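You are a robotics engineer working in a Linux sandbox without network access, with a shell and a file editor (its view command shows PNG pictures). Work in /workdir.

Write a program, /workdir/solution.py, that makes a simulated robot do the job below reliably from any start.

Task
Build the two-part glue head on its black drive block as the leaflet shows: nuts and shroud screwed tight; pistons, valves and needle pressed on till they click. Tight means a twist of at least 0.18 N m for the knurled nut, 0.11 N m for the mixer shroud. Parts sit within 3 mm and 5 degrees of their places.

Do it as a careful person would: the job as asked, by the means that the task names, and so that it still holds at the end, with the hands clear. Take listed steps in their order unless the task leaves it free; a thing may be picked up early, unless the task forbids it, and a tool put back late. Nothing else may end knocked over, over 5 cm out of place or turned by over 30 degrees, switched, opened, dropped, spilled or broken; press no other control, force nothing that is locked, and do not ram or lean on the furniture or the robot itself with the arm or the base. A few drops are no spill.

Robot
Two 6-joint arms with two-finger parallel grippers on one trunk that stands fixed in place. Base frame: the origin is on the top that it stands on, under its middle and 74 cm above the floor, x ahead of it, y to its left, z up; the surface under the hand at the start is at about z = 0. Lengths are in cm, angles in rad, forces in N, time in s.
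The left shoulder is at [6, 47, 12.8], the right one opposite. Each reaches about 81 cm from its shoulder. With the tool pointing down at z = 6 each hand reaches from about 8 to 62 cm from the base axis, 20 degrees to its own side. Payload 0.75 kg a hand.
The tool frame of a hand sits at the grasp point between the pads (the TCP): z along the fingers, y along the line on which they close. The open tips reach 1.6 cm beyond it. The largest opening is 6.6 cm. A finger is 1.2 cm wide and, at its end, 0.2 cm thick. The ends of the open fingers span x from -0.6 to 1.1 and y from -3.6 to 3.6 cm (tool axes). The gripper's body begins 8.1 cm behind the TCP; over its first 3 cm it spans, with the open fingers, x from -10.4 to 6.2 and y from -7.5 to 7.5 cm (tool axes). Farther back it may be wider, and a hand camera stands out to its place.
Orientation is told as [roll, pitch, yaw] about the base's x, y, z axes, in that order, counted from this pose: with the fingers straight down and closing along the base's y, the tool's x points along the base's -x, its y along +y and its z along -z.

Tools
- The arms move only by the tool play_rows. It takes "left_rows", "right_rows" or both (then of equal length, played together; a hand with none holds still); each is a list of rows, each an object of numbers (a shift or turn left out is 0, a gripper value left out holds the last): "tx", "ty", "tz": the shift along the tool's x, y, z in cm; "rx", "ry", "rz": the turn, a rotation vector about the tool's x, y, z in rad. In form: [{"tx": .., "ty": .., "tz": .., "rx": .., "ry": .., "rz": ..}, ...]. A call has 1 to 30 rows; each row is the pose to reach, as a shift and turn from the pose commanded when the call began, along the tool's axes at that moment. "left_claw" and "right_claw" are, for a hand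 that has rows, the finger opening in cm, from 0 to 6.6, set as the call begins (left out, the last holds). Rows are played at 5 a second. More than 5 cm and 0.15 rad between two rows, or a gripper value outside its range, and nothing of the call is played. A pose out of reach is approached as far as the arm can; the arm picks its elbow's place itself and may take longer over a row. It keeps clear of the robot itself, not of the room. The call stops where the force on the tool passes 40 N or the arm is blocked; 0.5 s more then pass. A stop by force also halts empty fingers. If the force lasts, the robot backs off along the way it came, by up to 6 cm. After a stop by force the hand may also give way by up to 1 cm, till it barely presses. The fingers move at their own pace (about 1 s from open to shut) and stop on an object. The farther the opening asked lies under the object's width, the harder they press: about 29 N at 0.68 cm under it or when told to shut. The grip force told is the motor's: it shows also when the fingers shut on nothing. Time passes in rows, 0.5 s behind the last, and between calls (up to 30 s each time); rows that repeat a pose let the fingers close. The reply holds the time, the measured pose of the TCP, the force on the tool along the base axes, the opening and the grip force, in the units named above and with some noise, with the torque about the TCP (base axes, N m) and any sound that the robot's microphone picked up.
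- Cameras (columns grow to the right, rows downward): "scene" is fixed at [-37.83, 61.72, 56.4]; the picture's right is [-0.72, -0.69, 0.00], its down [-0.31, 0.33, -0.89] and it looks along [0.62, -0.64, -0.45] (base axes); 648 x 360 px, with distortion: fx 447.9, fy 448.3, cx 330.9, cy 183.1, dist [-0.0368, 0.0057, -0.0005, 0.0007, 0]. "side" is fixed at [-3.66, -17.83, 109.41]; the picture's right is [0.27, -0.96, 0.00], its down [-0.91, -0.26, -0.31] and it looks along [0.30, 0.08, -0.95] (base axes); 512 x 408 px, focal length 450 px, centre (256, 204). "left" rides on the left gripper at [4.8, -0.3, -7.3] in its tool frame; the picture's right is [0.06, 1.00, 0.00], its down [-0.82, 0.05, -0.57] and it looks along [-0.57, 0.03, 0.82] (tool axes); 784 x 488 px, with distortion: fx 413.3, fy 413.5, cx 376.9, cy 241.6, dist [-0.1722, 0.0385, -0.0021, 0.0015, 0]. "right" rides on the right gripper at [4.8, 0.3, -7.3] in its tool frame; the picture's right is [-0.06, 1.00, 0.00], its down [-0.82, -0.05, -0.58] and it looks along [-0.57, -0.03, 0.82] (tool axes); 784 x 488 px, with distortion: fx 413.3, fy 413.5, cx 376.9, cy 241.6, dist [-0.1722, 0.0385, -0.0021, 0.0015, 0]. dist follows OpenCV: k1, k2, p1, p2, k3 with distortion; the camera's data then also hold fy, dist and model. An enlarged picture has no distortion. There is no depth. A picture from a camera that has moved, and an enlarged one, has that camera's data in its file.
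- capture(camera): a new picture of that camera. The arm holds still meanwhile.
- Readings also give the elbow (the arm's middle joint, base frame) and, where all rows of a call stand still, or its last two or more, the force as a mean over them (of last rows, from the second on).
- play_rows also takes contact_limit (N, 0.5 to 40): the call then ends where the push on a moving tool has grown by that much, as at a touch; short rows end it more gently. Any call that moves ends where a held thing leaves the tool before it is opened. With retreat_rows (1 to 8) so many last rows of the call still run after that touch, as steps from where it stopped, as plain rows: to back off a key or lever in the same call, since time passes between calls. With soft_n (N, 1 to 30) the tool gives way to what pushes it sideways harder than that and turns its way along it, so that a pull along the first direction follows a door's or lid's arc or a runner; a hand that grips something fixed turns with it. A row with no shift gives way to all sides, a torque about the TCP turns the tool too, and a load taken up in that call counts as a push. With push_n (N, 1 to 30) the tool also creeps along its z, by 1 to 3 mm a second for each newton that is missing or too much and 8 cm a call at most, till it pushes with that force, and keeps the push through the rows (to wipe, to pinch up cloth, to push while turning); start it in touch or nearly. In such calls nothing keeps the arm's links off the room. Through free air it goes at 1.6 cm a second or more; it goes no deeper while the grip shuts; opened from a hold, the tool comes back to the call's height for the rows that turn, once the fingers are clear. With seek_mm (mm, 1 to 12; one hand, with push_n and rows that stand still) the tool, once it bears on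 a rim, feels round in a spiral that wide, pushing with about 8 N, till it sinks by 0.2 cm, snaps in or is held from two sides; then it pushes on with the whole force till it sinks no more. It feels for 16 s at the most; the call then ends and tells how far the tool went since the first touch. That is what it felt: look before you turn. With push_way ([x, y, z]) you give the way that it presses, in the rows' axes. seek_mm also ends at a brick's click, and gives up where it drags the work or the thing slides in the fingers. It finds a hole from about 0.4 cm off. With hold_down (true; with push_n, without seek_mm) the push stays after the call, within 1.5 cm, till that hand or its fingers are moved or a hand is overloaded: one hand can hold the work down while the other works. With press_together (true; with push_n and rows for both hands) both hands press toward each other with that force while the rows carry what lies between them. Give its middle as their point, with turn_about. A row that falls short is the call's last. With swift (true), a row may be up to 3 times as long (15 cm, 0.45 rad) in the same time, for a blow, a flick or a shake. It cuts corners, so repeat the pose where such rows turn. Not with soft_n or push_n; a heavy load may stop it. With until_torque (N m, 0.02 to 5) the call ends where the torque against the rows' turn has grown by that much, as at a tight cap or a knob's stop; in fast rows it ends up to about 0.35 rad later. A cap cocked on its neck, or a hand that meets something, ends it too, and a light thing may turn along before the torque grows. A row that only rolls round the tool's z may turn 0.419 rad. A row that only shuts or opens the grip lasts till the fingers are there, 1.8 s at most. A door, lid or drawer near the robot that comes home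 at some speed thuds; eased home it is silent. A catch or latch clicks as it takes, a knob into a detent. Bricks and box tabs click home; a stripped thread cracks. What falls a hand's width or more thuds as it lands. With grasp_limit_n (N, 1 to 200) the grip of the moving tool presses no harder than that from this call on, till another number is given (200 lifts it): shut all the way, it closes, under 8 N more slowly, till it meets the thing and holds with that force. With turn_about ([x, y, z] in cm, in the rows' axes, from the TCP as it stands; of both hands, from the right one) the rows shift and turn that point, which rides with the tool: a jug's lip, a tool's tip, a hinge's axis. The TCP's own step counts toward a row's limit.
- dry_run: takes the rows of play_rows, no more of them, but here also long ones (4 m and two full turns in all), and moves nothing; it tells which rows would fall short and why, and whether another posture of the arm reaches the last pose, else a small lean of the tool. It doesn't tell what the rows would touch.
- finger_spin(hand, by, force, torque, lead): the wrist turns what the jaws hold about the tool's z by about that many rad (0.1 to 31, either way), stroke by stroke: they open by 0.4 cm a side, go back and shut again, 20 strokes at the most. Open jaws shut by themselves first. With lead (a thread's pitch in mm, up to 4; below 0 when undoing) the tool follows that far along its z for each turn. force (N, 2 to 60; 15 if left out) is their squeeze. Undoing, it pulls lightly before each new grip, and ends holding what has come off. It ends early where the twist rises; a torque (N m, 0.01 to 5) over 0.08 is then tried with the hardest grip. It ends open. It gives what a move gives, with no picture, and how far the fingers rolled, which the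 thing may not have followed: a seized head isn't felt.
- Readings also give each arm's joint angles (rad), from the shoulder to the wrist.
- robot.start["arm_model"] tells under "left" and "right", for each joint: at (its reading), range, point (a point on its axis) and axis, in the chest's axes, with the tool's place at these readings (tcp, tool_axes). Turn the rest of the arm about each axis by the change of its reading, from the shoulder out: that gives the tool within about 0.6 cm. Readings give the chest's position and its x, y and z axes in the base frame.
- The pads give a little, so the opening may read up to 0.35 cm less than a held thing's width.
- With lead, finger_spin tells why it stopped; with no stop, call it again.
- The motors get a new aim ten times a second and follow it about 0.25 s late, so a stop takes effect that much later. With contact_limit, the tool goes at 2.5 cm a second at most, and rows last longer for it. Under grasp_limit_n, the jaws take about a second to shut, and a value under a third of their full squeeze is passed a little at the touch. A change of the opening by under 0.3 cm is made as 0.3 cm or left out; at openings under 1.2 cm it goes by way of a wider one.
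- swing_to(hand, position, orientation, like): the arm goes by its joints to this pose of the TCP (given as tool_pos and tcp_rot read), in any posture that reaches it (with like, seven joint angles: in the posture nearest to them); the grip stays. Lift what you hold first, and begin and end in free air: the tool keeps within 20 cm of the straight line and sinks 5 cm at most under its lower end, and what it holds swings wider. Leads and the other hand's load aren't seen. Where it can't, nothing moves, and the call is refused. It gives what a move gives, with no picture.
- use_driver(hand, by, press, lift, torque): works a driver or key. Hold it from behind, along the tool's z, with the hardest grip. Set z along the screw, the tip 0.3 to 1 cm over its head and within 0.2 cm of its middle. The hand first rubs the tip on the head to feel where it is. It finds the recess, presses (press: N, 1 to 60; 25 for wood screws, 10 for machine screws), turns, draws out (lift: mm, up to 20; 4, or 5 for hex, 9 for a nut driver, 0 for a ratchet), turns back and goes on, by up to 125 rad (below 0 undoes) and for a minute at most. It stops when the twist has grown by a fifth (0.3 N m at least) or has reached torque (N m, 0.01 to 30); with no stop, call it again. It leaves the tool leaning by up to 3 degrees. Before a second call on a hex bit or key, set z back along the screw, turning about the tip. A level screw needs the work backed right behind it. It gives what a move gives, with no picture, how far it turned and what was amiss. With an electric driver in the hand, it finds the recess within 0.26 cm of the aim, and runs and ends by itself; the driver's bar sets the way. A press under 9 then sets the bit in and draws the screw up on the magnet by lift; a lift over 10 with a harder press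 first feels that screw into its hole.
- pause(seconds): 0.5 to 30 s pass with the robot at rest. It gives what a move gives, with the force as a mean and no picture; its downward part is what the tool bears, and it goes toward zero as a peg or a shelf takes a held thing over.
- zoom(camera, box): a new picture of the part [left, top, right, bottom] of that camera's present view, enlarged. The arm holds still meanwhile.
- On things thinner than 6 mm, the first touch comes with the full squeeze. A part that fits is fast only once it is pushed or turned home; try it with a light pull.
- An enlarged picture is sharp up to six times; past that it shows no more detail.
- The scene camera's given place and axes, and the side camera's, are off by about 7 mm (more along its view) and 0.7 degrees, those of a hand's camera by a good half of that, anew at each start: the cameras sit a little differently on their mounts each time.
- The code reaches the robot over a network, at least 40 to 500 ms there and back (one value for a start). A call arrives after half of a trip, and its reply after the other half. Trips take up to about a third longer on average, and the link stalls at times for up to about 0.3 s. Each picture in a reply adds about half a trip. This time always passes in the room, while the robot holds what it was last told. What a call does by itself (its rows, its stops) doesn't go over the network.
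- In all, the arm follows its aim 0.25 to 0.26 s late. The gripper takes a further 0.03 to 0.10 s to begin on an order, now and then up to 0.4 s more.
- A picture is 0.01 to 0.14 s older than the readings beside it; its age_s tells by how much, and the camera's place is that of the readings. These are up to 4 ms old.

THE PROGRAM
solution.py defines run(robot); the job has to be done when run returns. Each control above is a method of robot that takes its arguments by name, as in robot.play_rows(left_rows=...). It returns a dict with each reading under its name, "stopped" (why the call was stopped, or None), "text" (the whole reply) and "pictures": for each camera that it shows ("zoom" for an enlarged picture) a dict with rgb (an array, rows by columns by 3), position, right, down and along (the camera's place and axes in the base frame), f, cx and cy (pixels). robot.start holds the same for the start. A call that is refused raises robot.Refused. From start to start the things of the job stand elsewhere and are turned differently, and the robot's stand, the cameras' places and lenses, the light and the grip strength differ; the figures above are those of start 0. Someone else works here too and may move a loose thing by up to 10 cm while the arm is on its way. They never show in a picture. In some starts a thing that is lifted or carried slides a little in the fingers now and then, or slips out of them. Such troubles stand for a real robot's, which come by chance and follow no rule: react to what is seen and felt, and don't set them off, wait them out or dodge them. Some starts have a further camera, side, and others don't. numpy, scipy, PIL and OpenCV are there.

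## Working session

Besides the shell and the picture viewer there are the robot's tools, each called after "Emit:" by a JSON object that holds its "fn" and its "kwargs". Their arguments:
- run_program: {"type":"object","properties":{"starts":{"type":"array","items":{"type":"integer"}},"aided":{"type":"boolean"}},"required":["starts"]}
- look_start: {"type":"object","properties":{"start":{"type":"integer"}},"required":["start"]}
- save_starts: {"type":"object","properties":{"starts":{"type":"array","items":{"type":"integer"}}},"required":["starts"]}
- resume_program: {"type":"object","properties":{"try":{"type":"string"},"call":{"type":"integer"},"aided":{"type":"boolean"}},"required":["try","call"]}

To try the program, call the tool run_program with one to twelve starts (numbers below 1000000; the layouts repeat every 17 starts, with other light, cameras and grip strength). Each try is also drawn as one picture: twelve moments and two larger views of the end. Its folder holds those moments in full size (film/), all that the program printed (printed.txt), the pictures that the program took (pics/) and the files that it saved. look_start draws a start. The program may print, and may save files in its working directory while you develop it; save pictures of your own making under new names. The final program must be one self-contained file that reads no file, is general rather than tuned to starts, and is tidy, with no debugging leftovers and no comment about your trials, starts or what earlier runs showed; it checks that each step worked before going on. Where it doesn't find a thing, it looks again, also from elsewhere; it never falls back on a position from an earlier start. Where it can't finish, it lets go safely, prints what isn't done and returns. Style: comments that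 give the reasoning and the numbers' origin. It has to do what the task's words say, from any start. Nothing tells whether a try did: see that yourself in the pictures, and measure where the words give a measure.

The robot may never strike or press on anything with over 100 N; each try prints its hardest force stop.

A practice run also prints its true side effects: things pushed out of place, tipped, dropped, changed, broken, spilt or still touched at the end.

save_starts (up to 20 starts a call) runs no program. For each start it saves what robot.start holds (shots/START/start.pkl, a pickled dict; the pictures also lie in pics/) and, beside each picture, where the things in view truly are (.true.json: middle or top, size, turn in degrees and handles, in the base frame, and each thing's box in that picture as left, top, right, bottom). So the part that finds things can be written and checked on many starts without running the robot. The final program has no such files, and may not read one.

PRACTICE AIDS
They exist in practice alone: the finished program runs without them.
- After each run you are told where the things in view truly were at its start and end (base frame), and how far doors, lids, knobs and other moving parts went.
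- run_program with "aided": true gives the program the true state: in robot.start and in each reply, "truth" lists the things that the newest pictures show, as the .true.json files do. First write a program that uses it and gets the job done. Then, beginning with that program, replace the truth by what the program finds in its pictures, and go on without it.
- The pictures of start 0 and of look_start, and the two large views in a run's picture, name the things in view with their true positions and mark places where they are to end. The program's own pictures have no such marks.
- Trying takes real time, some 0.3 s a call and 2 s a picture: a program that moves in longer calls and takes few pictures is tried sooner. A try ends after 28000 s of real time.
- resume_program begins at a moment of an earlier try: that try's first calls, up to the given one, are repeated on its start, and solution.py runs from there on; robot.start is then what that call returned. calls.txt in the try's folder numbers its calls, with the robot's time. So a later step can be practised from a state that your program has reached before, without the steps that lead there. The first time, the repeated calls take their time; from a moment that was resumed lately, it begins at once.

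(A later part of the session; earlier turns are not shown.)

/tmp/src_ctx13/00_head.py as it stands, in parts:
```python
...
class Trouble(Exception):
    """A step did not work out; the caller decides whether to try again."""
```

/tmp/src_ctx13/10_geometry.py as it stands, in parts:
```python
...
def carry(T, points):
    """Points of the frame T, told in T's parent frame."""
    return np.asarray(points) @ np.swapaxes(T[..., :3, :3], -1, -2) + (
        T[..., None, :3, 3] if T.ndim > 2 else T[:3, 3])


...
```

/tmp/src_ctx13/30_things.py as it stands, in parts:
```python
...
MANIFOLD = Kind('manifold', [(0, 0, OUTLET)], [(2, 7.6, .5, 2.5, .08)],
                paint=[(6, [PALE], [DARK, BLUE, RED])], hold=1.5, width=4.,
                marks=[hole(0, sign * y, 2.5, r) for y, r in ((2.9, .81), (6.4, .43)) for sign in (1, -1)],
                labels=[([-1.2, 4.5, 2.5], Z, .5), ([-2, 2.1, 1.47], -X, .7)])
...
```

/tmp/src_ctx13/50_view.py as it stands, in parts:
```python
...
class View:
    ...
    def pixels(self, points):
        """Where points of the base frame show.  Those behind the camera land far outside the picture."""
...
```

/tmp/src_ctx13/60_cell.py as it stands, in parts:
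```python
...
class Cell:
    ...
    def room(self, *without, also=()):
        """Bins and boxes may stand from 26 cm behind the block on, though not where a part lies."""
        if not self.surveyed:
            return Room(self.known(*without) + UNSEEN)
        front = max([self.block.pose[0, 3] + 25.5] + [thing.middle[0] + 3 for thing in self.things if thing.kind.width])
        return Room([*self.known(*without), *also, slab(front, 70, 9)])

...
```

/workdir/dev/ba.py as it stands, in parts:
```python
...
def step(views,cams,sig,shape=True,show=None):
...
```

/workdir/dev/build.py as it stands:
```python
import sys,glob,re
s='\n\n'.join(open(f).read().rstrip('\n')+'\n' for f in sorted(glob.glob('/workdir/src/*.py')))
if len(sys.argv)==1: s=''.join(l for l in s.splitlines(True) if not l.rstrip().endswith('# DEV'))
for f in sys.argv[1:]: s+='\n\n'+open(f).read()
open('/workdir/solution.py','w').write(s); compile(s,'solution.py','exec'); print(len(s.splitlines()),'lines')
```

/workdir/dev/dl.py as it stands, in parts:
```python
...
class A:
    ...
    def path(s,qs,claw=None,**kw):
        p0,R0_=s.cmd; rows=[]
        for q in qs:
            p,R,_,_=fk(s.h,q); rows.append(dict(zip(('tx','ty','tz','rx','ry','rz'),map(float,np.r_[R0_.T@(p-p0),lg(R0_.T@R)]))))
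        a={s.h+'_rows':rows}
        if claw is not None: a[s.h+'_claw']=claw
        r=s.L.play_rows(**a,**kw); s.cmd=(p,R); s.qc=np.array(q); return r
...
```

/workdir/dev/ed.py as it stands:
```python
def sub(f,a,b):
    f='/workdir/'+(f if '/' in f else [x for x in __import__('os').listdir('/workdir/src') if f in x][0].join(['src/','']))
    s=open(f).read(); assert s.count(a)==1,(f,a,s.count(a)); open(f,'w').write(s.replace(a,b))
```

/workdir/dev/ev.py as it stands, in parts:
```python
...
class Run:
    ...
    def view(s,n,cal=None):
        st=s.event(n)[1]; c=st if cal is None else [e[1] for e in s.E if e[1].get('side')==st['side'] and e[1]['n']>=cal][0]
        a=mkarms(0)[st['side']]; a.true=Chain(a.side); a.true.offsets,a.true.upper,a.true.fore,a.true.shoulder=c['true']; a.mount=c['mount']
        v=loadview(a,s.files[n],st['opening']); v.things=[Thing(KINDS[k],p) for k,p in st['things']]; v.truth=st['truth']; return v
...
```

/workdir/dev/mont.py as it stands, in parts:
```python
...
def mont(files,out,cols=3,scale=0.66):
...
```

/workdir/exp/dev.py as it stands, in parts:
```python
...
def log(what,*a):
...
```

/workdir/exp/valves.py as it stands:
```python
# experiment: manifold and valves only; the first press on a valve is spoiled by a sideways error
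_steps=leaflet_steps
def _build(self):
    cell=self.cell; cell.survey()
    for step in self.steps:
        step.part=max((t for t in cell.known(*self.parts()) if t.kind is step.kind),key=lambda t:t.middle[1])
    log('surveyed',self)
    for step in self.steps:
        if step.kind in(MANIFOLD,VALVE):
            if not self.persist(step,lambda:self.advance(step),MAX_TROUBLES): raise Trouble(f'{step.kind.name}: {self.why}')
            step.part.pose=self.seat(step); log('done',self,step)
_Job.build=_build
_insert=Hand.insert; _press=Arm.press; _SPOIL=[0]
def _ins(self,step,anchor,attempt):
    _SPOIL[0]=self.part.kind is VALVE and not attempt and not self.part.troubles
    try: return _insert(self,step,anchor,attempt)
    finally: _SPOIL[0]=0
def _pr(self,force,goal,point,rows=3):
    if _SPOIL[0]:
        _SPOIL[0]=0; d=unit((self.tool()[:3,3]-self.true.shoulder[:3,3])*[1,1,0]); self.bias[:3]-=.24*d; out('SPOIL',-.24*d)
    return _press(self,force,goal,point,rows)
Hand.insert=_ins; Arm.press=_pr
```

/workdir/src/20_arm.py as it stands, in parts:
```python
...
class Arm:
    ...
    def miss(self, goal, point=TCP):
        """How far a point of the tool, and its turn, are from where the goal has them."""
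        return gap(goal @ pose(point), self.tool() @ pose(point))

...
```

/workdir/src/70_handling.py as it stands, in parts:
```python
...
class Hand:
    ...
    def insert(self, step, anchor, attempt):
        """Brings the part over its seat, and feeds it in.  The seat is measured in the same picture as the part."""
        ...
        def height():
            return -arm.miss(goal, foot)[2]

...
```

Emit:
{"fn": "run_program", "kwargs": {"starts": [93,98,30,22,73,63,70,45,4,46,97,56], "aided": true}}

```text
start 93: the program ran to its end; ended at 330 s after 221 calls; force stops 0; side effects: none; picture: runs/042_start93/film.png
truly, at the start (base frame, cm): resin barrel middle [8.0, 22.5, 2.5], turned 108.0 degrees; hardener barrel middle [41.8, -33.3, 2.5], turned -11.0 degrees; manifold middle [29.3, 12.9, 3.0], turned -76.0 degrees; mixer tube middle [27.0, -37.4, 3.4], turned -107.0 degrees; large piston middle [20.2, 31.1, 0.9], turned 106.0 degrees; small piston middle [23.2, -17.7, 0.9], turned -170.0 degrees; knurled nut middle [3.9, 7.4, 1.1], turned 32.0 degrees; check valve middle [39.1, 12.0, 0.7], turned -170.0 degrees; knurled nut middle [14.9, -6.1, 1.1], turned -142.0 degrees; check valve middle [39.2, -2.3, 0.7], turned -111.0 degrees; mixer shroud middle [40.0, 3.0, 1.4], turned -165.0 degrees; dosing needle middle [5.8, -8.1, 0.6], turned 16.0 degrees; peg board middle [35.0, -24.5, 0.9], turned -90.0 degrees; leaflet middle [56.8, 4.0, 13.3], turned -86.0 degrees; push fitting middle [60.8, -44.8, 1.8], turned -85.0 degrees; push fitting middle [57.1, -50.3, 1.8], turned -89.0 degrees
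truly, at the end (base frame, cm): resin barrel middle [8.0, 22.5, 2.5], turned 108.0 degrees; hardener barrel middle [41.8, -33.3, 2.5], turned -11.0 degrees; manifold middle [24.5, -3.0, 10.9], turned -90.0 degrees; mixer tube middle [27.0, -37.4, 3.4], turned -107.0 degrees; large piston middle [20.2, 31.1, 0.9], turned 106.0 degrees; small piston middle [23.2, -17.7, 0.9], turned -170.0 degrees; knurled nut middle [3.9, 7.4, 1.1], turned 32.0 degrees; check valve middle [24.5, -0.1, 10.7], turned 80.0 degrees; knurled nut middle [14.9, -6.1, 1.1], turned -142.0 degrees; check valve middle [24.5, -6.0, 10.7], turned 133.0 degrees; mixer shroud middle [40.0, 3.0, 1.4], turned -165.0 degrees; dosing needle middle [5.8, -8.1, 0.6], turned 16.0 degrees; peg board middle [35.0, -24.5, 0.9], turned -90.0 degrees; push fitting middle [57.1, -45.3, 1.8], turned -94.0 degrees; push fitting middle [57.1, -50.3, 1.8], turned -89.0 degrees; push fitting middle [57.1, -55.4, 1.8], turned -92.0 degrees
done 3 calls 221 cpu 55 116:it leans in its hole|140:it is not where it was|204:it leans in its hole

start 98: the program ran to its end; ended at 490 s after 274 calls; force stops 0; side effects: none; picture: runs/042_start98/film.png
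truly, at the start (base frame, cm): resin barrel middle [35.0, 8.5, 2.5], turned -143.0 degrees; hardener barrel middle [26.3, -18.5, 2.5], turned -72.0 degrees; manifold middle [29.3, 36.3, 3.0], turned 86.0 degrees; mixer tube middle [14.3, -16.2, 3.4], turned -161.0 degrees; large piston middle [44.7, 20.9, 0.9], turned -40.0 degrees; small piston middle [7.9, -28.5, 0.9], turned 98.0 degrees; knurled nut middle [8.3, 20.6, 1.1], turned 169.0 degrees; check valve middle [22.5, 8.2, 0.7], turned 43.0 degrees; knurled nut middle [34.8, -6.2, 1.1], turned 26.0 degrees; check valve middle [9.2, -14.9, 0.7], turned -68.0 degrees; mixer shroud middle [19.4, -36.3, 1.4], turned -85.0 degrees; dosing needle middle [39.4, -0.7, 0.6], turned 95.0 degrees; peg board middle [35.0, -24.5, 0.9], turned -90.0 degrees; leaflet middle [56.2, -8.7, 13.3], turned -96.0 degrees
truly, at the end (base frame, cm): resin barrel middle [35.0, 8.5, 2.5], turned -143.0 degrees; hardener barrel middle [26.6, -18.3, 2.5], turned -73.0 degrees; manifold middle [24.5, -3.0, 10.9], turned -90.0 degrees; mixer tube middle [14.3, -16.2, 3.4], turned -161.0 degrees; small piston middle [7.9, -28.5, 0.9], turned 98.0 degrees; knurled nut middle [8.3, 20.6, 1.1], turned 169.0 degrees; check valve middle [24.5, -0.1, 10.7], turned -95.0 degrees; knurled nut middle [34.8, -6.2, 1.1], turned 26.0 degrees; check valve middle [24.5, -5.9, 10.7], turned -3.0 degrees; mixer shroud middle [19.4, -36.3, 1.4], turned -85.0 degrees; dosing needle middle [39.4, -0.7, 0.6], turned 95.0 degrees; peg board middle [35.0, -24.5, 0.9], turned -90.0 degrees; push fitting middle [57.1, -45.3, 1.8], turned -94.0 degrees; push fitting middle [57.1, -50.3, 1.8], turned -89.0 degrees; push fitting middle [57.1, -55.4, 1.8],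 turned -92.0 degrees; spare fitting bin middle [59.0, -50.0, 3.5], turned -88.0 degrees
done 3 calls 274 cpu 69 206:the fingers did not get roun|225:the fingers did not get roun

start 30: the program ran to its end; ended at 389 s after 235 calls; force stops 0; side effects: none; picture: runs/042_start30/film.png
truly, at the start (base frame, cm): resin barrel middle [35.0, 8.5, 2.5], turned -143.0 degrees; hardener barrel middle [26.3, -18.5, 2.5], turned -72.0 degrees; manifold middle [29.3, 36.3, 3.0], turned 86.0 degrees; mixer tube middle [14.3, -16.2, 3.4], turned -161.0 degrees; large piston middle [44.7, 20.9, 0.9], turned -40.0 degrees; small piston middle [7.9, -28.5, 0.9], turned 98.0 degrees; knurled nut middle [8.3, 20.6, 1.1], turned 169.0 degrees; check valve middle [22.5, 8.2, 0.7], turned 43.0 degrees; knurled nut middle [34.8, -6.2, 1.1], turned 26.0 degrees; check valve middle [9.2, -14.9, 0.7], turned -68.0 degrees; mixer shroud middle [19.4, -36.3, 1.4], turned -85.0 degrees; dosing needle middle [39.4, -0.7, 0.6], turned 95.0 degrees; peg board middle [35.0, -24.5, 0.9], turned -90.0 degrees; leaflet middle [56.2, -8.7, 13.3], turned -96.0 degrees
truly, at the end (base frame, cm): resin barrel middle [35.0, 8.5, 2.5], turned -143.0 degrees; hardener barrel middle [26.3, -18.5, 2.5], turned -72.0 degrees; manifold middle [24.5, -3.0, 10.9], turned -90.0 degrees; mixer tube middle [14.3, -16.2, 3.4], turned -161.0 degrees; large piston middle [44.7, 20.9, 0.9], turned -40.0 degrees; small piston middle [7.9, -28.5, 0.9], turned 98.0 degrees; knurled nut middle [8.3, 20.6, 1.1], turned 169.0 degrees; check valve middle [24.5, -0.1, 10.7], turned -97.0 degrees; knurled nut middle [34.8, -6.2, 1.1], turned 26.0 degrees; check valve middle [24.5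, -5.9, 10.7], turned 71.0 degrees; mixer shroud middle [19.4, -36.3, 1.4], turned -85.0 degrees; dosing needle middle [39.4, -0.7, 0.6], turned 95.0 degrees; peg board middle [35.0, -24.5, 0.9], turned -90.0 degrees; push fitting middle [57.1, -45.3, 1.8], turned -94.0 degrees; push fitting middle [57.1, -50.3, 1.8], turned -89.0 degrees; spare fitting bin middle [59.0, -50.0, 3.5], turned -88.0 degrees
done 3 calls 235 cpu 69 150:it leans in its hole|173:it is not where it was

start 22: the program ran to its end; ended at 368 s after 210 calls; force stops 0; side effects: none; picture: runs/042_start22/film.png
truly, at the start (base frame, cm): resin barrel middle [5.9, 21.3, 2.5], turned 38.0 degrees; hardener barrel middle [12.2, -18.4, 2.5], turned 14.0 degrees; manifold middle [26.8, 34.4, 3.0], turned -75.0 degrees; mixer tube middle [34.5, 27.4, 3.4], turned 147.0 degrees; large piston middle [15.5, 8.2, 0.9], turned -49.0 degrees; small piston middle [33.5, -7.2, 0.9], turned -23.0 degrees; knurled nut middle [32.7, 21.8, 1.1], turned 138.0 degrees; check valve middle [13.5, 1.0, 0.7], turned -47.0 degrees; knurled nut middle [33.2, -19.4, 1.1], turned -28.0 degrees; check valve middle [18.2, -5.7, 0.7], turned 118.0 degrees; mixer shroud middle [30.9, -28.2, 1.4], turned 23.0 degrees; dosing needle middle [35.1, 10.5, 0.6], turned 42.0 degrees; parts box middle [61.7, 48.4, 2.3], turned -87.0 degrees; parts box middle [62.1, 59.8, 2.3], turned -90.0 degrees; push fitting middle [57.1, -45.4, 1.8], turned -92.0 degrees; push fitting middle [57.1, -40.3, 1.8], turned -89.0 degrees
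truly, at the end (base frame, cm): resin barrel middle [5.9, 21.3, 2.5], turned 38.0 degrees; hardener barrel middle [12.2, -18.4, 2.5], turned 14.0 degrees; manifold middle [24.5, 7.0, 10.9], turned -90.0 degrees; mixer tube middle [34.5, 27.4, 3.4], turned 147.0 degrees; large piston middle [15.5, 8.2, 0.9], turned -49.0 degrees; small piston middle [33.5, -7.2, 0.9], turned -23.0 degrees; knurled nut middle [32.7, 21.8, 1.1], turned 138.0 degrees; check valve middle [24.5, 10.0, 10.7], turned -122.0 degrees; knurled nut middle [33.2, -19.4, 1.1], turned -28.0 degrees; check valve middle [24.5, 4.2, 10.7], turned -86.0 degrees; mixer shroud middle [30.9, -28.2, 1.4], turned 23.0 degrees; dosing needle middle [35.1, 10.5, 0.6], turned 42.0 degrees; push fitting middle [57.1, -40.3, 1.8], turned -89.0 degrees; peg board middle [26.2, -17.1, 0.9], turned -92.0 degrees; push fitting middle [57.1, -45.4, 1.8], turned -92.0 degrees; push fitting middle [57.1, -35.3, 1.8], turned -94.0 degrees
done 3 calls 210 cpu 51

start 73: the program ran to its end; ended at 385 s after 228 calls; force stops 0; side effects: none; picture: runs/042_start73/film.png
truly, at the start (base frame, cm): resin barrel middle [5.9, 21.3, 2.5], turned 38.0 degrees; hardener barrel middle [12.2, -18.4, 2.5], turned 14.0 degrees; manifold middle [26.8, 34.4, 3.0], turned -75.0 degrees; mixer tube middle [34.5, 27.4, 3.4], turned 147.0 degrees; large piston middle [15.5, 8.2, 0.9], turned -49.0 degrees; small piston middle [33.5, -7.2, 0.9], turned -23.0 degrees; knurled nut middle [32.7, 21.8, 1.1], turned 138.0 degrees; check valve middle [13.5, 1.0, 0.7], turned -47.0 degrees; knurled nut middle [33.2, -19.4, 1.1], turned -28.0 degrees; check valve middle [18.2, -5.7, 0.7], turned 118.0 degrees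; mixer shroud middle [30.9, -28.2, 1.4], turned 23.0 degrees; dosing needle middle [35.1, 10.5, 0.6], turned 42.0 degrees; push fitting middle [57.1, -45.4, 1.8], turned -92.0 degrees; push fitting middle [57.1, -40.3, 1.8], turned -89.0 degrees; push fitting middle [57.1, -35.3, 1.8], turned -94.0 degrees; spare fitting bin middle [59.0, -40.0, 3.5], turned -88.0 degrees
truly, at the end (base frame, cm): resin barrel middle [5.9, 21.3, 2.5], turned 38.0 degrees; hardener barrel middle [12.2, -18.4, 2.5], turned 14.0 degrees; manifold middle [24.5, 7.0, 10.9], turned -90.0 degrees; mixer tube middle [34.5, 27.4, 3.4], turned 147.0 degrees; large piston middle [15.5, 8.2, 0.9], turned -49.0 degrees; small piston middle [33.5, -7.2, 0.9], turned -23.0 degrees; knurled nut middle [32.7, 21.8, 1.1], turned 138.0 degrees; check valve middle [24.5, 9.9, 10.7], turned 157.0 degrees; knurled nut middle [33.2, -19.4, 1.1], turned -28.0 degrees; check valve middle [24.5, 4.1, 10.7], turned 25.0 degrees; mixer shroud middle [30.9, -28.2, 1.4], turned 23.0 degrees; dosing needle middle [35.1, 10.5, 0.6], turned 42.0 degrees; push fitting middle [57.1, -40.3, 1.8], turned -89.0 degrees; peg board middle [26.2, -17.1, 0.9], turned -92.0 degrees; push fitting middle [57.1, -45.4, 1.8], turned -92.0 degrees; push fitting middle [57.1, -35.3, 1.8], turned -94.0 degrees
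done 3 calls 228 cpu 69 117:it is not where it was|183:it slipped out of the finger

start 63: the program ran to its end; ended at 400 s after 202 calls; force stops 0; side effects: none; picture: runs/042_start63/film.png
truly, at the start (base frame, cm): resin barrel middle [33.2, 22.5, 2.5], turned -103.0 degrees; hardener barrel middle [0.1, -22.1, 2.5], turned 147.0 degrees; manifold middle [24.5, 27.6, 3.0], turned -98.0 degrees; mixer tube middle [35.5, 5.6, 3.4], turned 52.0 degrees; large piston middle [35.4, 15.2, 0.9], turned 18.0 degrees; small piston middle [10.5, -8.8, 0.9], turned -90.0 degrees; knurled nut middle [14.9, 17.5, 1.1], turned 117.0 degrees; check valve middle [31.7, -6.2, 0.7], turned -122.0 degrees; knurled nut middle [7.6, -13.3, 1.1], turned -65.0 degrees; check valve middle [11.8, -22.9, 0.7], turned -151.0 degrees; mixer shroud middle [22.1, -35.3, 1.4], turned -85.0 degrees; dosing needle middle [16.3, -15.3, 0.6], turned -31.0 degrees; leaflet middle [50.0, 14.3, 13.3], turned -89.0 degrees; peg board middle [30.0, -19.5, 0.9], turned -90.0 degrees; parts box middle [56.7, 43.3, 2.3], turned -87.0 degrees; push fitting middle [52.1, -40.3, 1.8], turned -94.0 degrees
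truly, at the end (base frame, cm): resin barrel middle [33.2, 22.5, 2.5], turned -103.0 degrees; hardener barrel middle [0.1, -22.1, 2.5], turned 147.0 degrees; manifold middle [19.5, 2.0, 10.9], turned -90.0 degrees; mixer tube middle [35.5, 5.6, 3.4], turned 52.0 degrees; large piston middle [35.4, 15.2, 0.9], turned 18.0 degrees; small piston middle [10.5, -8.8, 0.9], turned -90.0 degrees; knurled nut middle [14.9, 17.5, 1.1], turned 117.0 degrees; check valve middle [19.5, 4.9, 10.7], turned -112.0 degrees; knurled nut middle [7.6, -13.3, 1.1], turned -65.0 degrees; check valve middle [19.5, -1.0, 10.7], turned 69.0 degrees; mixer shroud middle [22.1, -35.3, 1.4], turned -85.0 degrees; dosing needle middle [16.3, -15.3, 0.6], turned -31.0 degrees; push fitting middle [52.1, -40.3, 1.8], turned -94.0 degrees; push fitting middle [52.1, -45.3, 1.8], turned -89.0 degrees; push fitting middle [52.1, -50.4, 1.8], turned -92.0 degrees; spare fitting bin middle [54.0, -45.0, 3.5], turned -88.0 degrees
done 3 calls 202 cpu 59 94:it is not where it was|184:it leans in its hole

start 70: the program ran to its end; ended at 439 s after 258 calls; force stops 0; side effects: none; picture: runs/042_start70/film.png
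truly, at the start (base frame, cm): resin barrel middle [22.4, 39.5, 2.5], turned -178.0 degrees; hardener barrel middle [23.4, -16.4, 2.5], turned 121.0 degrees; manifold middle [29.1, 19.8, 3.0], turned -92.0 degrees; mixer tube middle [13.0, -18.7, 3.4], turned -12.0 degrees; large piston middle [12.3, 36.8, 0.9], turned -11.0 degrees; small piston middle [14.4, 23.5, 0.9], turned -82.0 degrees; knurled nut middle [0.4, 26.7, 1.1], turned 15.0 degrees; check valve middle [23.3, -24.5, 0.7], turned 109.0 degrees; knurled nut middle [6.0, -31.6, 1.1], turned 118.0 degrees; check valve middle [13.6, 8.4, 0.7], turned -157.0 degrees; mixer shroud middle [26.7, 0.4, 1.4], turned 71.0 degrees; dosing needle middle [33.0, -2.0, 0.6], turned -102.0 degrees; parts box middle [56.7, 43.4, 2.3], turned -87.0 degrees; parts box middle [57.1, 54.8, 2.3], turned -90.0 degrees; push fitting middle [52.1, -45.3, 1.8], turned -89.0 degrees; push fitting middle [52.1, -50.4, 1.8], turned -92.0 degrees
truly, at the end (base frame, cm): resin barrel middle [22.4, 39.5, 2.5], turned -178.0 degrees; hardener barrel middle [23.4, -16.4, 2.5], turned 121.0 degrees; manifold middle [19.5, 2.0, 10.9], turned -90.0 degrees; mixer tube middle [13.0, -18.7, 3.4], turned -12.0 degrees; large piston middle [12.3, 36.8, 0.9], turned -11.0 degrees; small piston middle [14.4, 23.5, 0.9], turned -82.0 degrees; knurled nut middle [0.4, 26.7, 1.1], turned 15.0 degrees; check valve middle [19.5, -0.9, 10.7], turned -14.0 degrees; knurled nut middle [6.0, -31.6, 1.1], turned 118.0 degrees; check valve middle [19.5, 5.0, 10.7], turned -49.0 degrees; mixer shroud middle [26.7, 0.4, 1.4], turned 71.0 degrees; dosing needle middle [33.0, -2.0, 0.6], turned -102.0 degrees; push fitting middle [52.1, -45.3,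 1.8], turned -89.0 degrees; push fitting middle [52.1, -40.3, 1.8], turned -94.0 degrees; push fitting middle [52.1, -50.4, 1.8], turned -92.0 degrees; spare fitting bin middle [54.0, -45.0, 3.5], turned -88.0 degrees
done 3 calls 258 cpu 67 142:it leans in its hole|170:it slipped out of the finger|186:it slipped out of the finger|199:it slipped out of the finger|240:it leans in its hole

start 45: the program ran to its end; ended at 847 s after 457 calls; force stops 0; side effects: none; picture: runs/042_start45/film.png
truly, at the start (base frame, cm): resin barrel middle [28.1, 11.3, 2.5], turned -82.0 degrees; hardener barrel middle [29.6, -35.8, 2.5], turned -70.0 degrees; manifold middle [17.4, 29.8, 3.0], turned 147.0 degrees; mixer tube middle [36.3, -16.2, 4.2], turned 81.0 degrees; large piston middle [11.8, 19.8, 0.9], turned 21.0 degrees; small piston middle [32.2, 6.5, 0.9], turned 9.0 degrees; knurled nut middle [9.8, -8.2, 1.1], turned 39.0 degrees; check valve middle [12.8, 8.5, 0.7], turned -34.0 degrees; knurled nut middle [18.9, -45.4, 1.1], turned 92.0 degrees; check valve middle [21.6, -20.0, 0.7], turned -89.0 degrees; mixer shroud middle [23.0, -16.6, 1.4], turned -97.0 degrees; dosing needle middle [14.7, -25.6, 0.6], turned 32.0 degrees; push fitting middle [52.1, -45.3, 1.8], turned -94.0 degrees; leaflet middle [50.3, -8.9, 13.3], turned -91.0 degrees; push fitting middle [52.1, -50.3, 1.8], turned -89.0 degrees; push fitting middle [55.8, -44.8, 1.8], turned -85.0 degrees
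truly, at the end (base frame, cm): resin barrel middle [28.1, 11.3, 2.5], turned -82.0 degrees; hardener barrel middle [29.6, -35.8, 2.5], turned -70.0 degrees; manifold middle [19.5, -3.0, 10.9], turned -90.0 degrees; mixer tube middle [36.3, -16.2, 4.2], turned 81.0 degrees; large piston middle [11.8, 19.8, 0.9], turned 21.0 degrees; small piston middle [32.2, 6.5, 0.9], turned 9.0 degrees; knurled nut middle [9.8, -8.2, 1.1], turned 39.0 degrees; check valve middle [19.5, -0.1, 10.7], turned 102.0 degrees; knurled nut middle [18.9, -45.4, 1.1], turned 92.0 degrees; check valve middle [19.3, -6.6, 11.1], turned 136.0 degrees; mixer shroud middle [23.0, -16.6, 1.4], turned -97.0 degrees; dosing needle middle [14.7, -25.6, 0.6], turned 32.0 degrees; push fitting middle [52.1, -45.3, 1.8], turned -94.0 degrees; push fitting middle [52.1, -50.3, 1.8], turned -89.0 degrees; push fitting middle [52.1, -55.4, 1.8], turned -92.0 degrees; spare fitting bin middle [54.0, -50.0, 3.5], turned -88.0 degrees
Stopped: check valve: the check valve is lost.
Not done: large piston, small piston, resin barrel, hardener barrel, knurled nut, knurled nut, check valve, mixer tube, mixer shroud, dosing needle
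done 2 calls 457 cpu 211 221:it is not on its seat|231:it is not where it was|241:it is not where it was|251:it is not where it was|261:it is not where it was|309:the check valve is lost|336:it is not seen in the finger|340:it is not seen in the finger|350:it is not seen in the finger|352:it is not where it was|406:the check valve is lost|456:the check valve is lost

start 4: the program ran to its end; ended at 424 s after 234 calls; force stops 0; side effects: none; picture: runs/042_start4/film.png
truly, at the start (base frame, cm): resin barrel middle [14.7, 23.2, 2.5], turned -98.0 degrees; hardener barrel middle [35.7, -9.9, 2.5], turned -3.0 degrees; manifold middle [36.4, 20.8, 3.0], turned 93.0 degrees; mixer tube middle [13.2, -3.6, 3.4], turned -24.0 degrees; large piston middle [15.8, -10.7, 0.9], turned -21.0 degrees; small piston middle [36.9, 4.9, 0.9], turned -120.0 degrees; knurled nut middle [23.9, 21.2, 1.1], turned 89.0 degrees; check valve middle [32.2, -4.3, 0.7], turned 101.0 degrees; knurled nut middle [5.3, -13.4, 1.1], turned 160.0 degrees; check valve middle [44.8, -30.6, 0.7], turned 162.0 degrees; mixer shroud middle [27.5, -37.4, 1.4], turned 2.0 degrees; dosing needle middle [39.5, -31.5, 0.6], turned -131.0 degrees; peg board middle [35.0, -24.5, 0.9], turned -90.0 degrees; leaflet middle [53.7, -2.7, 13.3], turned -85.0 degrees
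truly, at the end (base frame, cm): resin barrel middle [14.7, 23.2, 2.5], turned -98.0 degrees; hardener barrel middle [35.7, -9.9, 2.5], turned -3.0 degrees; manifold middle [24.5, -3.0, 10.9], turned -90.0 degrees; mixer tube middle [13.2, -3.6, 3.4], turned -24.0 degrees; large piston middle [15.8, -10.7, 0.9], turned -21.0 degrees; small piston middle [36.9, 4.9, 0.9], turned -120.0 degrees; knurled nut middle [23.9, 21.2, 1.1], turned 89.0 degrees; check valve middle [24.5, -0.1, 10.7], turned 101.0 degrees; knurled nut middle [5.3, -13.4, 1.1], turned 160.0 degrees; check valve middle [24.5, -6.0, 10.7], turned 65.0 degrees; mixer shroud middle [27.5, -37.4, 1.4], turned 2.0 degrees; dosing needle middle [39.5, -31.5, 0.6], turned -131.0 degrees; peg board middle [35.0, -24.5, 0.9], turned -90.0 degrees; push fitting middle [57.1, -45.3, 1.8], turned -94.0 degrees; push fitting middle [57.1, -50.3, 1.8], turned -89.0 degrees; push fitting middle [57.1, -55.4, 1.8], turned -92.0 degrees
done 3 calls 234 cpu 66 155:it leans in its hole

start 46: the program ran to its end; ended at 332 s after 203 calls; force stops 0; side effects: none; picture: runs/042_start46/film.png
truly, at the start (base frame, cm): resin barrel middle [33.2, 22.5, 2.5], turned -103.0 degrees; hardener barrel middle [0.1, -22.1, 2.5], turned 147.0 degrees; manifold middle [24.5, 27.6, 3.0], turned -98.0 degrees; mixer tube middle [35.5, 5.6, 3.4], turned 52.0 degrees; large piston middle [35.4, 15.2, 0.9], turned 18.0 degrees; small piston middle [10.5, -8.8, 0.9], turned -90.0 degrees; knurled nut middle [14.9, 17.5, 1.1], turned 117.0 degrees; check valve middle [31.7, -6.2, 0.7], turned -122.0 degrees; knurled nut middle [7.6, -13.3, 1.1], turned -65.0 degrees; check valve middle [11.8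, -22.9, 0.7], turned -151.0 degrees; mixer shroud middle [22.1, -35.3, 1.4], turned -85.0 degrees; dosing needle middle [16.3, -15.3, 0.6], turned -31.0 degrees; leaflet middle [50.0, 14.3, 13.3], turned -89.0 degrees; peg board middle [30.0, -19.5, 0.9], turned -90.0 degrees; parts box middle [56.7, 43.3, 2.3], turned -87.0 degrees
truly, at the end (base frame, cm): resin barrel middle [33.2, 22.5, 2.5], turned -103.0 degrees; hardener barrel middle [0.1, -22.1, 2.5], turned 147.0 degrees; manifold middle [19.5, 2.0, 10.9], turned -90.0 degrees; mixer tube middle [35.5, 5.6, 3.4], turned 52.0 degrees; large piston middle [35.4, 15.2, 0.9], turned 18.0 degrees; small piston middle [10.5, -8.8, 0.9], turned -90.0 degrees; knurled nut middle [14.9, 17.5, 1.1], turned 117.0 degrees; check valve middle [19.5, 4.9, 10.7], turned -137.0 degrees; knurled nut middle [7.6, -13.3, 1.1], turned -65.0 degrees; check valve middle [19.5, -1.0, 10.7], turned 69.0 degrees; mixer shroud middle [22.1, -35.3, 1.4], turned -85.0 degrees; dosing needle middle [16.3, -15.3, 0.6], turned -31.0 degrees; push fitting middle [52.1, -40.3, 1.8], turned -94.0 degrees; push fitting middle [52.1, -45.3, 1.8], turned -89.0 degrees; push fitting middle [52.1, -50.4, 1.8], turned -92.0 degrees; spare fitting bin middle [54.0, -45.0, 3.5], turned -88.0 degrees
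done 3 calls 203 cpu 61 142:it leans in its hole

start 97: the program ran to its end; ended at 474 s after 288 calls; force stops 0; side effects: none; picture: runs/042_start97/film.png
truly, at the start (base frame, cm): resin barrel middle [33.2, 22.5, 2.5], turned -103.0 degrees; hardener barrel middle [0.1, -22.1, 2.5], turned 147.0 degrees; manifold middle [24.5, 27.6, 3.0], turned -98.0 degrees; mixer tube middle [35.5, 5.6, 3.4], turned 52.0 degrees; large piston middle [35.4, 15.2, 0.9], turned 18.0 degrees; small piston middle [10.5, -8.8, 0.9], turned -90.0 degrees; knurled nut middle [14.9, 17.5, 1.1], turned 117.0 degrees; check valve middle [31.7, -6.2, 0.7], turned -122.0 degrees; knurled nut middle [7.6, -13.3, 1.1], turned -65.0 degrees; check valve middle [11.8, -22.9, 0.7], turned -151.0 degrees; mixer shroud middle [22.1, -35.3, 1.4], turned -85.0 degrees; dosing needle middle [16.3, -15.3, 0.6], turned -31.0 degrees; leaflet middle [50.0, 14.3, 13.3], turned -89.0 degrees; peg board middle [30.0, -19.5, 0.9], turned -90.0 degrees; parts box middle [56.7, 43.3, 2.3], turned -87.0 degrees; parts box middle [57.1, 54.8, 2.3], turned -90.0 degrees
truly, at the end (base frame, cm): resin barrel middle [33.2, 22.5, 2.5], turned -103.0 degrees; hardener barrel middle [0.1, -22.1, 2.5], turned 147.0 degrees; manifold middle [19.5, 2.0, 10.9], turned -90.0 degrees; mixer tube middle [35.5, 5.6, 3.4], turned 52.0 degrees; large piston middle [35.4, 15.2, 0.9], turned 18.0 degrees; small piston middle [10.5, -8.8, 0.9], turned -90.0 degrees; knurled nut middle [14.9, 17.5, 1.1], turned 117.0 degrees; check valve middle [19.5, 4.9, 10.7], turned 67.0 degrees; knurled nut middle [7.6, -13.3, 1.1], turned -65.0 degrees; check valve middle [19.5, -0.9, 10.7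], turned 69.0 degrees; mixer shroud middle [22.1, -35.3, 1.4], turned -85.0 degrees; dosing needle middle [16.3, -15.3, 0.6], turned -31.0 degrees; push fitting middle [52.1, -40.3, 1.8], turned -94.0 degrees; push fitting middle [52.1, -45.3, 1.8], turned -89.0 degrees; push fitting middle [52.1, -50.4, 1.8], turned -92.0 degrees; peg board middle [30.0, -19.5, 0.9], turned -90.0 degrees
done 3 calls 288 cpu 52 67:it is not where it was|121:it leans in its hole|134:it did not go in|149:it did not go in|184:it did not click|203:it did not click|268:it leans in its hole

start 56: the program ran to its end; ended at 342 s after 212 calls; force stops 0; side effects: none; picture: runs/042_start56/film.png
truly, at the start (base frame, cm): resin barrel middle [5.9, 21.3, 2.5], turned 38.0 degrees; hardener barrel middle [12.2, -18.4, 2.5], turned 14.0 degrees; manifold middle [26.8, 34.4, 3.0], turned -75.0 degrees; mixer tube middle [34.5, 27.4, 3.4], turned 147.0 degrees; large piston middle [15.5, 8.2, 0.9], turned -49.0 degrees; small piston middle [33.5, -7.2, 0.9], turned -23.0 degrees; knurled nut middle [32.7, 21.8, 1.1], turned 138.0 degrees; check valve middle [13.5, 1.0, 0.7], turned -47.0 degrees; knurled nut middle [33.2, -19.4, 1.1], turned -28.0 degrees; check valve middle [18.2, -5.7, 0.7], turned 118.0 degrees; mixer shroud middle [30.9, -28.2, 1.4], turned 23.0 degrees; dosing needle middle [35.1, 10.5, 0.6], turned 42.0 degrees; push fitting middle [57.1, -45.4, 1.8], turned -92.0 degrees; push fitting middle [57.1, -40.3, 1.8], turned -89.0 degrees; push fitting middle [57.1, -35.3, 1.8], turned -94.0 degrees; spare fitting bin middle [59.0, -40.0, 3.5], turned -88.0 degrees
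truly, at the end (base frame, cm): resin barrel middle [5.9, 21.3, 2.5], turned 38.0 degrees; hardener barrel middle [12.2, -18.4, 2.5], turned 14.0 degrees; manifold middle [24.5, 7.0, 10.9], turned -90.0 degrees; mixer tube middle [34.5, 27.4, 3.4], turned 147.0 degrees; large piston middle [15.5, 8.2, 0.9], turned -49.0 degrees; small piston middle [33.5, -7.2, 0.9], turned -23.0 degrees; knurled nut middle [32.7, 21.8, 1.1], turned 138.0 degrees; check valve middle [24.5, 9.9, 10.7], turned -50.0 degrees; knurled nut middle [33.2, -19.4, 1.1], turned -28.0 degrees; check valve middle [24.5, 4.1, 10.7], turned -79.0 degrees; mixer shroud middle [30.9, -28.2, 1.4], turned 23.0 degrees; dosing needle middle [35.1, 10.5, 0.6], turned 42.0 degrees; push fitting middle [57.1, -40.3, 1.8], turned -89.0 degrees; peg board middle [26.2, -17.1, 0.9], turned -92.0 degrees; push fitting middle [57.1, -45.4, 1.8], turned -92.0 degrees; push fitting middle [57.1, -35.3, 1.8], turned -94.0 degrees
done 3 calls 212 cpu 61
```

```bash
cd /workdir; cat > /tmp/v3.py <<'E'
import sys; sys.argv=['x',sys.argv[1]]
sys.path.insert(0,'/workdir/dev')
from valve import *
E
cat > dev/vs.py <<'E'
"""one line per valve insertion: vs.py PAT"""
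import glob,sys,re,numpy as np
for f in sorted(glob.glob('/workdir/runs/%s/log.txt'%sys.argv[1])):
    line=''; kind=''
    for l in open(f):
        if ' PLAN ' in l: kind=l
        if 'valve' not in kind: continue
        m=re.match(r'(\d+)\s+(entry|down|shove|press \d+|push \d+) \[(.*?)\].*B (-?\d+) ([\d.]+)( CLICK)?',l)
        h=re.match(r'(\d+)\s+(in hand|seated).*tilt (\d+/\d+)',l)
        if h and (h[2]=='seated' or 'seat' in kind): line+=' %s[%s]'%(h[1],h[3])
        if m and m[2]!='entry' and m[2][:2]!='pu':
            v=np.array(m[3].split(),float); line+=' %s(%.0f z%.0f B%s)'%(m[2][0]+m[2][6:],100*np.hypot(*v[:2]),100*v[2],m[4])
        if m and m[2][:2]=='pu': line+=' P'
        if 'SPOIL' in l: line+=' *'
        if 'TROUBLE' in l or 'DONE' in l:
            if '(' in line or ' P' in line: print(f.split('/')[-2][9:],line,'OK' if 'DONE' in l else l.split("'")[-2][3:16])
            line=''
E
python3 dev/vs.py '042_*'
```

```text
22  134[0/0] d(5 z85 B4) * p9(4 z55 B4) p12(13 z40 B10) p15(14 z40 B15) 149[3/4] P P P P P P P OK
22  196[0/0] d(9 z81 B6) * p9(9 z50 B8) p12(11 z3 B9) OK
30  138[1/1] d(7 z95 B-9) * s(37 z82 B4) p9(40 z72 B8) p9(33 z63 B9) p9(18 z53 B10) leans in its 
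30  154[4/5] d(9 z87 B-5) p9(8 z48 B9) p12(6 z2 B14) OK
30  220[1/1] d(5 z86 B-7) p9(2 z50 B7) p12(3 z2 B9) OK
4  145[1/1] d(9 z68 B-13) * p9(19 z56 B4) p9(21 z49 B8) p9(21 z49 B9) leans in its 
4  159[2/3] d(5 z97 B-6) s(3 z52 B6) p9(3 z45 B9) p12(2 z-2 B10) OK
4  216[1/1] d(3 z69 B3) * p9(4 z45 B5) p12(12 z35 B10) p15(13 z-6 B12) OK
45  144[0/0] d(1 z91 B-6) * s(10 z57 B4) p9(11 z50 B9) p12(10 z45 B13) p15(14 z-2 B12) OK
45  205[1/0] d(22 z123 B1) * s(39 z90 B12) p9(47 z83 B16) p9(57 z50 B18) p9(41 z20 B19) 221[2/35] is not on its
46  128[1/0] d(1 z112 B-3) * s(27 z84 B2) p9(31 z58 B6) p9(33 z50 B9) p9(25 z42 B13) leans in its 
46  146[2/3] d(10 z111 B-3) s(9 z73 B5) p9(8 z47 B8) p12(9 z34 B14) p15(9 z-3 B15) OK
46  188[1/1] d(2 z73 B4) * p9(3 z40 B4) p12(11 z-4 B6) OK
56  148[1/0] d(6 z81 B2) * p9(7 z51 B5) p12(8 z38 B11) p15(12 z-4 B10) OK
56  197[1/1] d(7 z84 B5) * p9(7 z50 B5) p12(9 z33 B12) p15(15 z-5 B12) OK
63  129[0/1] d(5 z80 B2) p9(10 z40 B6) p12(12 z28 B13) p15(8 z-12 B12) OK
63  173[1/1] d(9 z91 B-6) * s(22 z55 B6) p9(21 z51 B13) p9(21 z50 B14) p9(14 z41 B15) leans in its 
63  188[2/3] d(5 z87 B-6) p9(5 z51 B7) p12(9 z-0 B8) OK
70  132[2/2] d(5 z85 B5) * p9(17 z53 B7) p9(18 z48 B10) p9(19 z40 B13) leans in its 
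70  146[3/4] d(4 z83 B-5) p9(11 z44 B8) p12(9 z-4 B9) OK
70  232[2/2] d(4 z89 B-9) p9(15 z54 B5) p9(16 z52 B8) p9(17 z43 B11) leans in its 
70  244[4/5] d(7 z78 B-5) p9(6 z36 B10) p12(5 z-11 B11) OK
73  162[0/0] d(9 z83 B3) p9(7 z53 B6) p12(5 z1 B6) OK
73  212[1/1] d(4 z98 B-8) s(4 z72 B5) p9(5 z48 B6) p12(6 z39 B9) p15(8 z-6 B11) OK
93  100[1/1] d(6 z92 B1) * s(20 z44 B2) p9(21 z39 B12) p9(21 z38 B14) p9(22 z37 B17) leans in its 
93  120[5/7] d(10 z86 B5) p9(14 z33 B10) p9(6 z-10 B11) OK
93  190[0/0] d(22 z98 B1) s(16 z66 B3) p9(16 z58 B6) p9(16 z57 B6) p9(15 z54 B5) leans in its 
93  208[1/2] d(5 z82 B6) p9(3 z52 B11) p12(5 z8 B10) OK
97  107[1/1] d(13 z102 B2) * s(30 z58 B0) p9(30 z51 B10) p9(24 z44 B13) p9(17 z42 B16) leans in its 
97  125[1/1] d(19 z126 B9) s(13 z118 B8) did not go in
97  138[9/10] d(27 z124 B8) s(34 z103 B8) did not go in
97  153[11/13] d(19 z95 B5) s(26 z67 B4) p9(28 z56 B11) p12(22 z47 B15) 169[3/6] P P P P P P P P did not click
97  186[3/4] P P P P P P P P did not click
97  212[3/4] d(6 z110 B-2) s(13 z65 B4) p9(11 z42 B13) p12(12 z1 B14) OK
97  256[1/0] d(4 z82 B-4) * p9(20 z45 B9) p9(22 z45 B16) p9(20 z41 B19) leans in its 
97  272[3/4] d(1 z92 B-3) s(1 z54 B6) p9(3 z43 B12) p12(4 z1 B11) OK
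98  140[1/0] d(5 z93 B-8) * s(10 z61 B1) p9(12 z57 B6) p12(14 z56 B10) p15(15 z52 B15) p15(15 z52 B16) p15(12 z45 B16) 162[3/5] P P P OK
98  254[0/0] d(1 z91 B-8) s(4 z62 B2) p9(4 z54 B6) p12(4 z41 B10) p15(4 z37 B14) p18(5 z0 B13) OK
```

```bash
cd /workdir && cat > /tmp/at.py <<'E'
import glob,re
from collections import Counter
C=Counter(); ex=[]
for f in sorted(glob.glob('/workdir/runs/03[1-9]_*/log.txt')+glob.glob('/workdir/runs/04[01]_*/log.txt')):
    kind=None;n=0;res=[]
    for l in list(open(f))+['0 PLAN end [']:
        if ' PLAN ' in l:
            if res or n: 
                if n>len(res): res.append('ok')
                if len(res)>=3: print(f.split('/')[-2],kind,res)
                for i,r in enumerate(res[:4]): C[(i,r=='ok')]+=1
            kind=l.split('PLAN ')[1].split(' [')[0]; n=0; res=[]
        if re.match(r'\d+\s+anchor',l): n+=1
        if 'TROUBLE' in l and n>len(res): res.append(l.split("'")[-2][3:20])
print(sorted(C.items()))
E
python3 /tmp/at.py
```

```text
031_start26 mixer tube ['did not go home', 'did not go home', 'ok']
031_start30 knurled nut ['did not go home', 'did not go in', 'ok']
039_start12 large piston ['did not go in', 'did not go in', 'did not go in', 'did not go in']
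039_start12 large piston ['did not go in', 'did not go in', 'did not go in', 'did not go in']
039_start12 large piston ['did not go in', 'did not go in', 'did not go in', 'did not go in']
039_start12 large piston ['did not go in', 'did not go in', 'did not go in', 'did not go in']
039_start12 large piston ['did not go in', 'did not go in', 'did not go in', 'did not go in']
039_start12 large piston ['did not go in', 'did not go in', 'did not go in', 'did not go in']
039_start6 small piston ['did not go in', 'did not go in', 'did not go in', 'did not go in']
039_start6 small piston ['did not go in', 'did not go in', 'did not go in', 'did not go in']
039_start9 large piston ['did not go in', 'did not go in', 'ok']
039_start9 knurled nut ['did not go in', 'did not go in', 'did not go in', 'did not go in']
039_start9 knurled nut ['did not go in', 'did not go in', 'did not go in', 'did not go home']
039_start9 check valve ['did not go in', 'did not go in', 'did not go home', 'did not go in']
039_start9 check valve ['did not go in', 'did not go in', 'ok']
040_start9 large piston ['did not go in', 'did not go in', 'ok']
040_start9 check valve ['did not go in', 'did not go in', 'has slid too far ']
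041_start93 check valve ['did not go in', 'did not go in', 'did not go in', 'has slid too far ']
[((0, False), 50), ((0, True), 1058), ((1, False), 22), ((1, True), 14), ((2, False), 13), ((2, True), 5), ((3, False), 12)]
```

```bash
cd /workdir && cp /tmp/src_ctx13/20_arm.py /tmp/src_ctx13/70_handling.py src/ && cat > /tmp/e.py <<'E'
import sys; sys.path.insert(0,'/workdir/dev')
from ed import sub
sub('70_hand','''            return -arm.miss(goal, foot)[2]

''','''            return -arm.miss(goal, foot)[2]

        def mind_lean():   # at 1.5 mm of drift a valve leans by 5 degrees: it wedges, and buckles if pressed on
            if part.kind.fussy and not arm.clicked and np.hypot(*arm.miss(goal, foot)[:2]) > .15 + .1 * (height() < .3):
                self.misses -= 1
                raise Trouble('it leans in its hole')

''')
sub('70_hand','''        for force in step.forces:
            if step.clicks:
''','''        for force in step.forces:
            mind_lean()
            if step.clicks:
''')
sub('70_hand','''(0, 0, 1, -1)[attempt]
''','''(0, 0, 1, -1)[self.misses % 4]
        self.misses += 1
''')
sub('70_hand','def insert(self, step, anchor, attempt):','def insert(self, step, anchor):')
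sub('70_hand','''        self.room = cell.room(part)
''','''        self.misses = 0    # how often it has been brought to its seat without finding the way in
        self.room = cell.room(part)
''')
sub('80_job','hand.insert(step, anchor, attempt)','hand.insert(step, anchor)')
E
python3 /tmp/e.py; sed -n '/^221/,/^262/p' runs/042_start45/log.txt | cut -c1-150 | head -30; grep -n "seated" runs/042_start45/log.txt | cut -c1-120
```

```text
221   seated q 0.11 a 44 [-0.12 -0.    0.08] [-0.  -1.7 -0. ] err [ 0.03  0.5  -0.22] tilt 2/35 c 0.21
221 TROUBLE Lost('it is not on its seat')
225   seated q 0.41 a 32 [-0.04 -0.03 -1.24] [ 0.5 -1.  -0. ] err [ 0.13  0.46 -1.54] tilt 1/35 c 0.43
225 find check valve 
227 find check valve [18.82 -7.18] z1.0 c0.80 q0.44 s0.84; [20.06 -6.86] z0.0 c0.31 q0.26 s0.42
229 find check valve [18.81 -7.17] z1.0 c0.80 q0.43 s0.83; [20.07 -7.16] z-0.0 c0.17 q0.32 s0.40
229 PLAN check valve [18.81 -7.17 11.8 ] right lean 0  cost 1.6 (0.4 0.7) seat
231   before q 0.24 a 62 [-0.05 -0.15  0.01] [-0. -0. -0.] err [-0.2  -0.68  0.51] tilt 0/35 
231 TROUBLE Lost('it is not where it was')
235   seated q 0.47 a 39 [-0.02 -0.06 -1.01] [ 1.4 -0.5  0. ] err [ 0.16  0.41 -1.31] tilt 2/35 c 0.48
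235 find check valve 
237 find check valve [18.9  -7.14] z1.0 c0.80 q0.43 s0.83; [17.97 -6.18] z0.0 c0.31 q0.30 s0.45
239 find check valve [18.92 -7.17] z1.0 c0.80 q0.40 s0.80; [17.79 -6.7 ] z0.1 c0.31 q0.29 s0.45
239 PLAN check valve [18.92 -7.17 11.8 ] right lean 0  cost 1.8 (0.6 1.1) seat
241   before q 0.28 a 62 [-0.18 -0.2  -0.04] [-0. -0. -0.] err [-0.22 -0.73  0.46] tilt 0/35 
241 TROUBLE Lost('it is not where it was')
245   seated q 0.44 a 34 [ 0.    0.02 -1.54] [-0.5  0.1 -0. ] err [ 0.2   0.53 -1.84] tilt 0/35 c 0.35
245 find check valve 
247 find check valve [18.96 -7.13] z1.0 c0.80 q0.42 s0.82; [17.98 -6.21] z0.0 c0.31 q0.25 s0.40
249 find check valve [18.94 -7.13] z1.0 c0.80 q0.37 s0.77; [17.74 -6.75] z0.0 c0.23 q0.28 s0.39
249 PLAN check valve [18.94 -7.13 11.8 ] right lean 0  cost 2.9 (0.8 1.6) seat
251   before q 0.19 a 62 [ 0.2  -0.22 -0.01] [ 0. -0. -0.] err [ 0.18 -0.71  0.49] tilt 0/35 
251 TROUBLE Lost('it is not where it was')
255   seated q 0.47 a 40 [ 0.07 -0.03 -0.72] [ 0.5  1.5 -0. ] err [ 0.31  0.46 -1.02] tilt 2/35 c 0.31
255 find check valve 
257 find check valve [18.81 -7.24] z1.0 c0.80 q0.46 s0.86; [20.04 -6.93] z0.0 c0.49 q0.33 s0.58
259 find check valve [18.82 -7.22] z1.0 c0.80 q0.44 s0.84; [20.05 -6.93] z0.0 c0.31 q0.30 s0.46
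259 PLAN check valve [18.82 -7.22 11.8 ] right lean 0  cost 2.7 (1.2 1.5) seat
261   before q 0.19 a 64 [-0.03 -0.14 -0.  ] [-0.  0.  0.] err [-0.16 -0.72  0.49] tilt 0/35 
261 TROUBLE Lost('it is not where it was')
48:99   seated q 0.49 a 220 [-0.    0.02 -0.1 ] [-0.  -0.4  0. ] err [-0.02  0.02 -0.17] tilt 0/0 c 0.93
94:221   seated q 0.11 a 44 [-0.12 -0.    0.08] [-0.  -1.7 -0. ] err [ 0.03  0.5  -0.22] tilt 2/35 c 0.21
96:225   seated q 0.41 a 32 [-0.04 -0.03 -1.24] [ 0.5 -1.  -0. ] err [ 0.13  0.46 -1.54] tilt 1/35 c 0.43
103:235   seated q 0.47 a 39 [-0.02 -0.06 -1.01] [ 1.4 -0.5  0. ] err [ 0.16  0.41 -1.31] tilt 2/35 c 0.48
110:245   seated q 0.44 a 34 [ 0.    0.02 -1.54] [-0.5  0.1 -0. ] err [ 0.2   0.53 -1.84] tilt 0/35 c 0.35
117:255   seated q 0.47 a 40 [ 0.07 -0.03 -0.72] [ 0.5  1.5 -0. ] err [ 0.31  0.46 -1.02] tilt 2/35 c 0.31
124:265   seated q 0.48 a 39 [ 0.07 -0.02 -0.58] [ 0.4  2.2 -0. ] err [ 0.33  0.47 -0.88] tilt 2/35 c 0.28
147:313   seated q 0.36 a 34 [-0.04 -0.17 -1.3 ] [ 3.8 -1.5 -0. ] err [ 0.12  0.24 -1.61] tilt 4/35 c 0.77
161:356   seated q 0.49 a 42 [-0.03 -0.1  -0.69] [ 1.  -0.3 -0. ] err [ 0.16  0.58 -0.79] tilt 1/68 c 0.00
187:410   seated q 0.52 a 37 [-0.01 -0.05 -1.16] [ 1.  -0.3 -0. ] err [ 0.18  0.62 -1.26] tilt 1/68 c 0.00
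```

```bash
cd /workdir && python3 dev/build.py exp/dev.py >/dev/null && cat > /tmp/s.py <<'E'
import sys; sys.path.insert(0,'/workdir/dev')
from ev import *
ims=[]
for name,ns in(('042_start45',(223,225)),('041_start93',(373,375)),('041_start98',(404,406))):
    r=Run(name)
    P=[e[1]['n'] for e in r.E if e[0]=='picture' and ns[0]-1<=e[1]['n']<=ns[1]+1]; print(P)
    for n in P[:2]:
        v=r.view(n); m=[t for t in v.things if t.kind is MANIFOLD][0]; y=-2.9 if '45' in name else 2.9
        c=v.pixels(carry(m.pose,[0,y,3.5])).astype(int); im=np.pad(v.raw,((90,90),(90,90),(0,0)))[c[1]:c[1]+180,c[0]:c[0]+180]; ims.append(cv2.resize(im,None,fx=2,fy=2,interpolation=cv2.INTER_CUBIC))
mont(ims,'/tmp/a.png',3,1.)
E
OMP_NUM_THREADS=1 python3 /tmp/s.py
```

```text
[223, 225]
[373, 375]
[404, 406]
```

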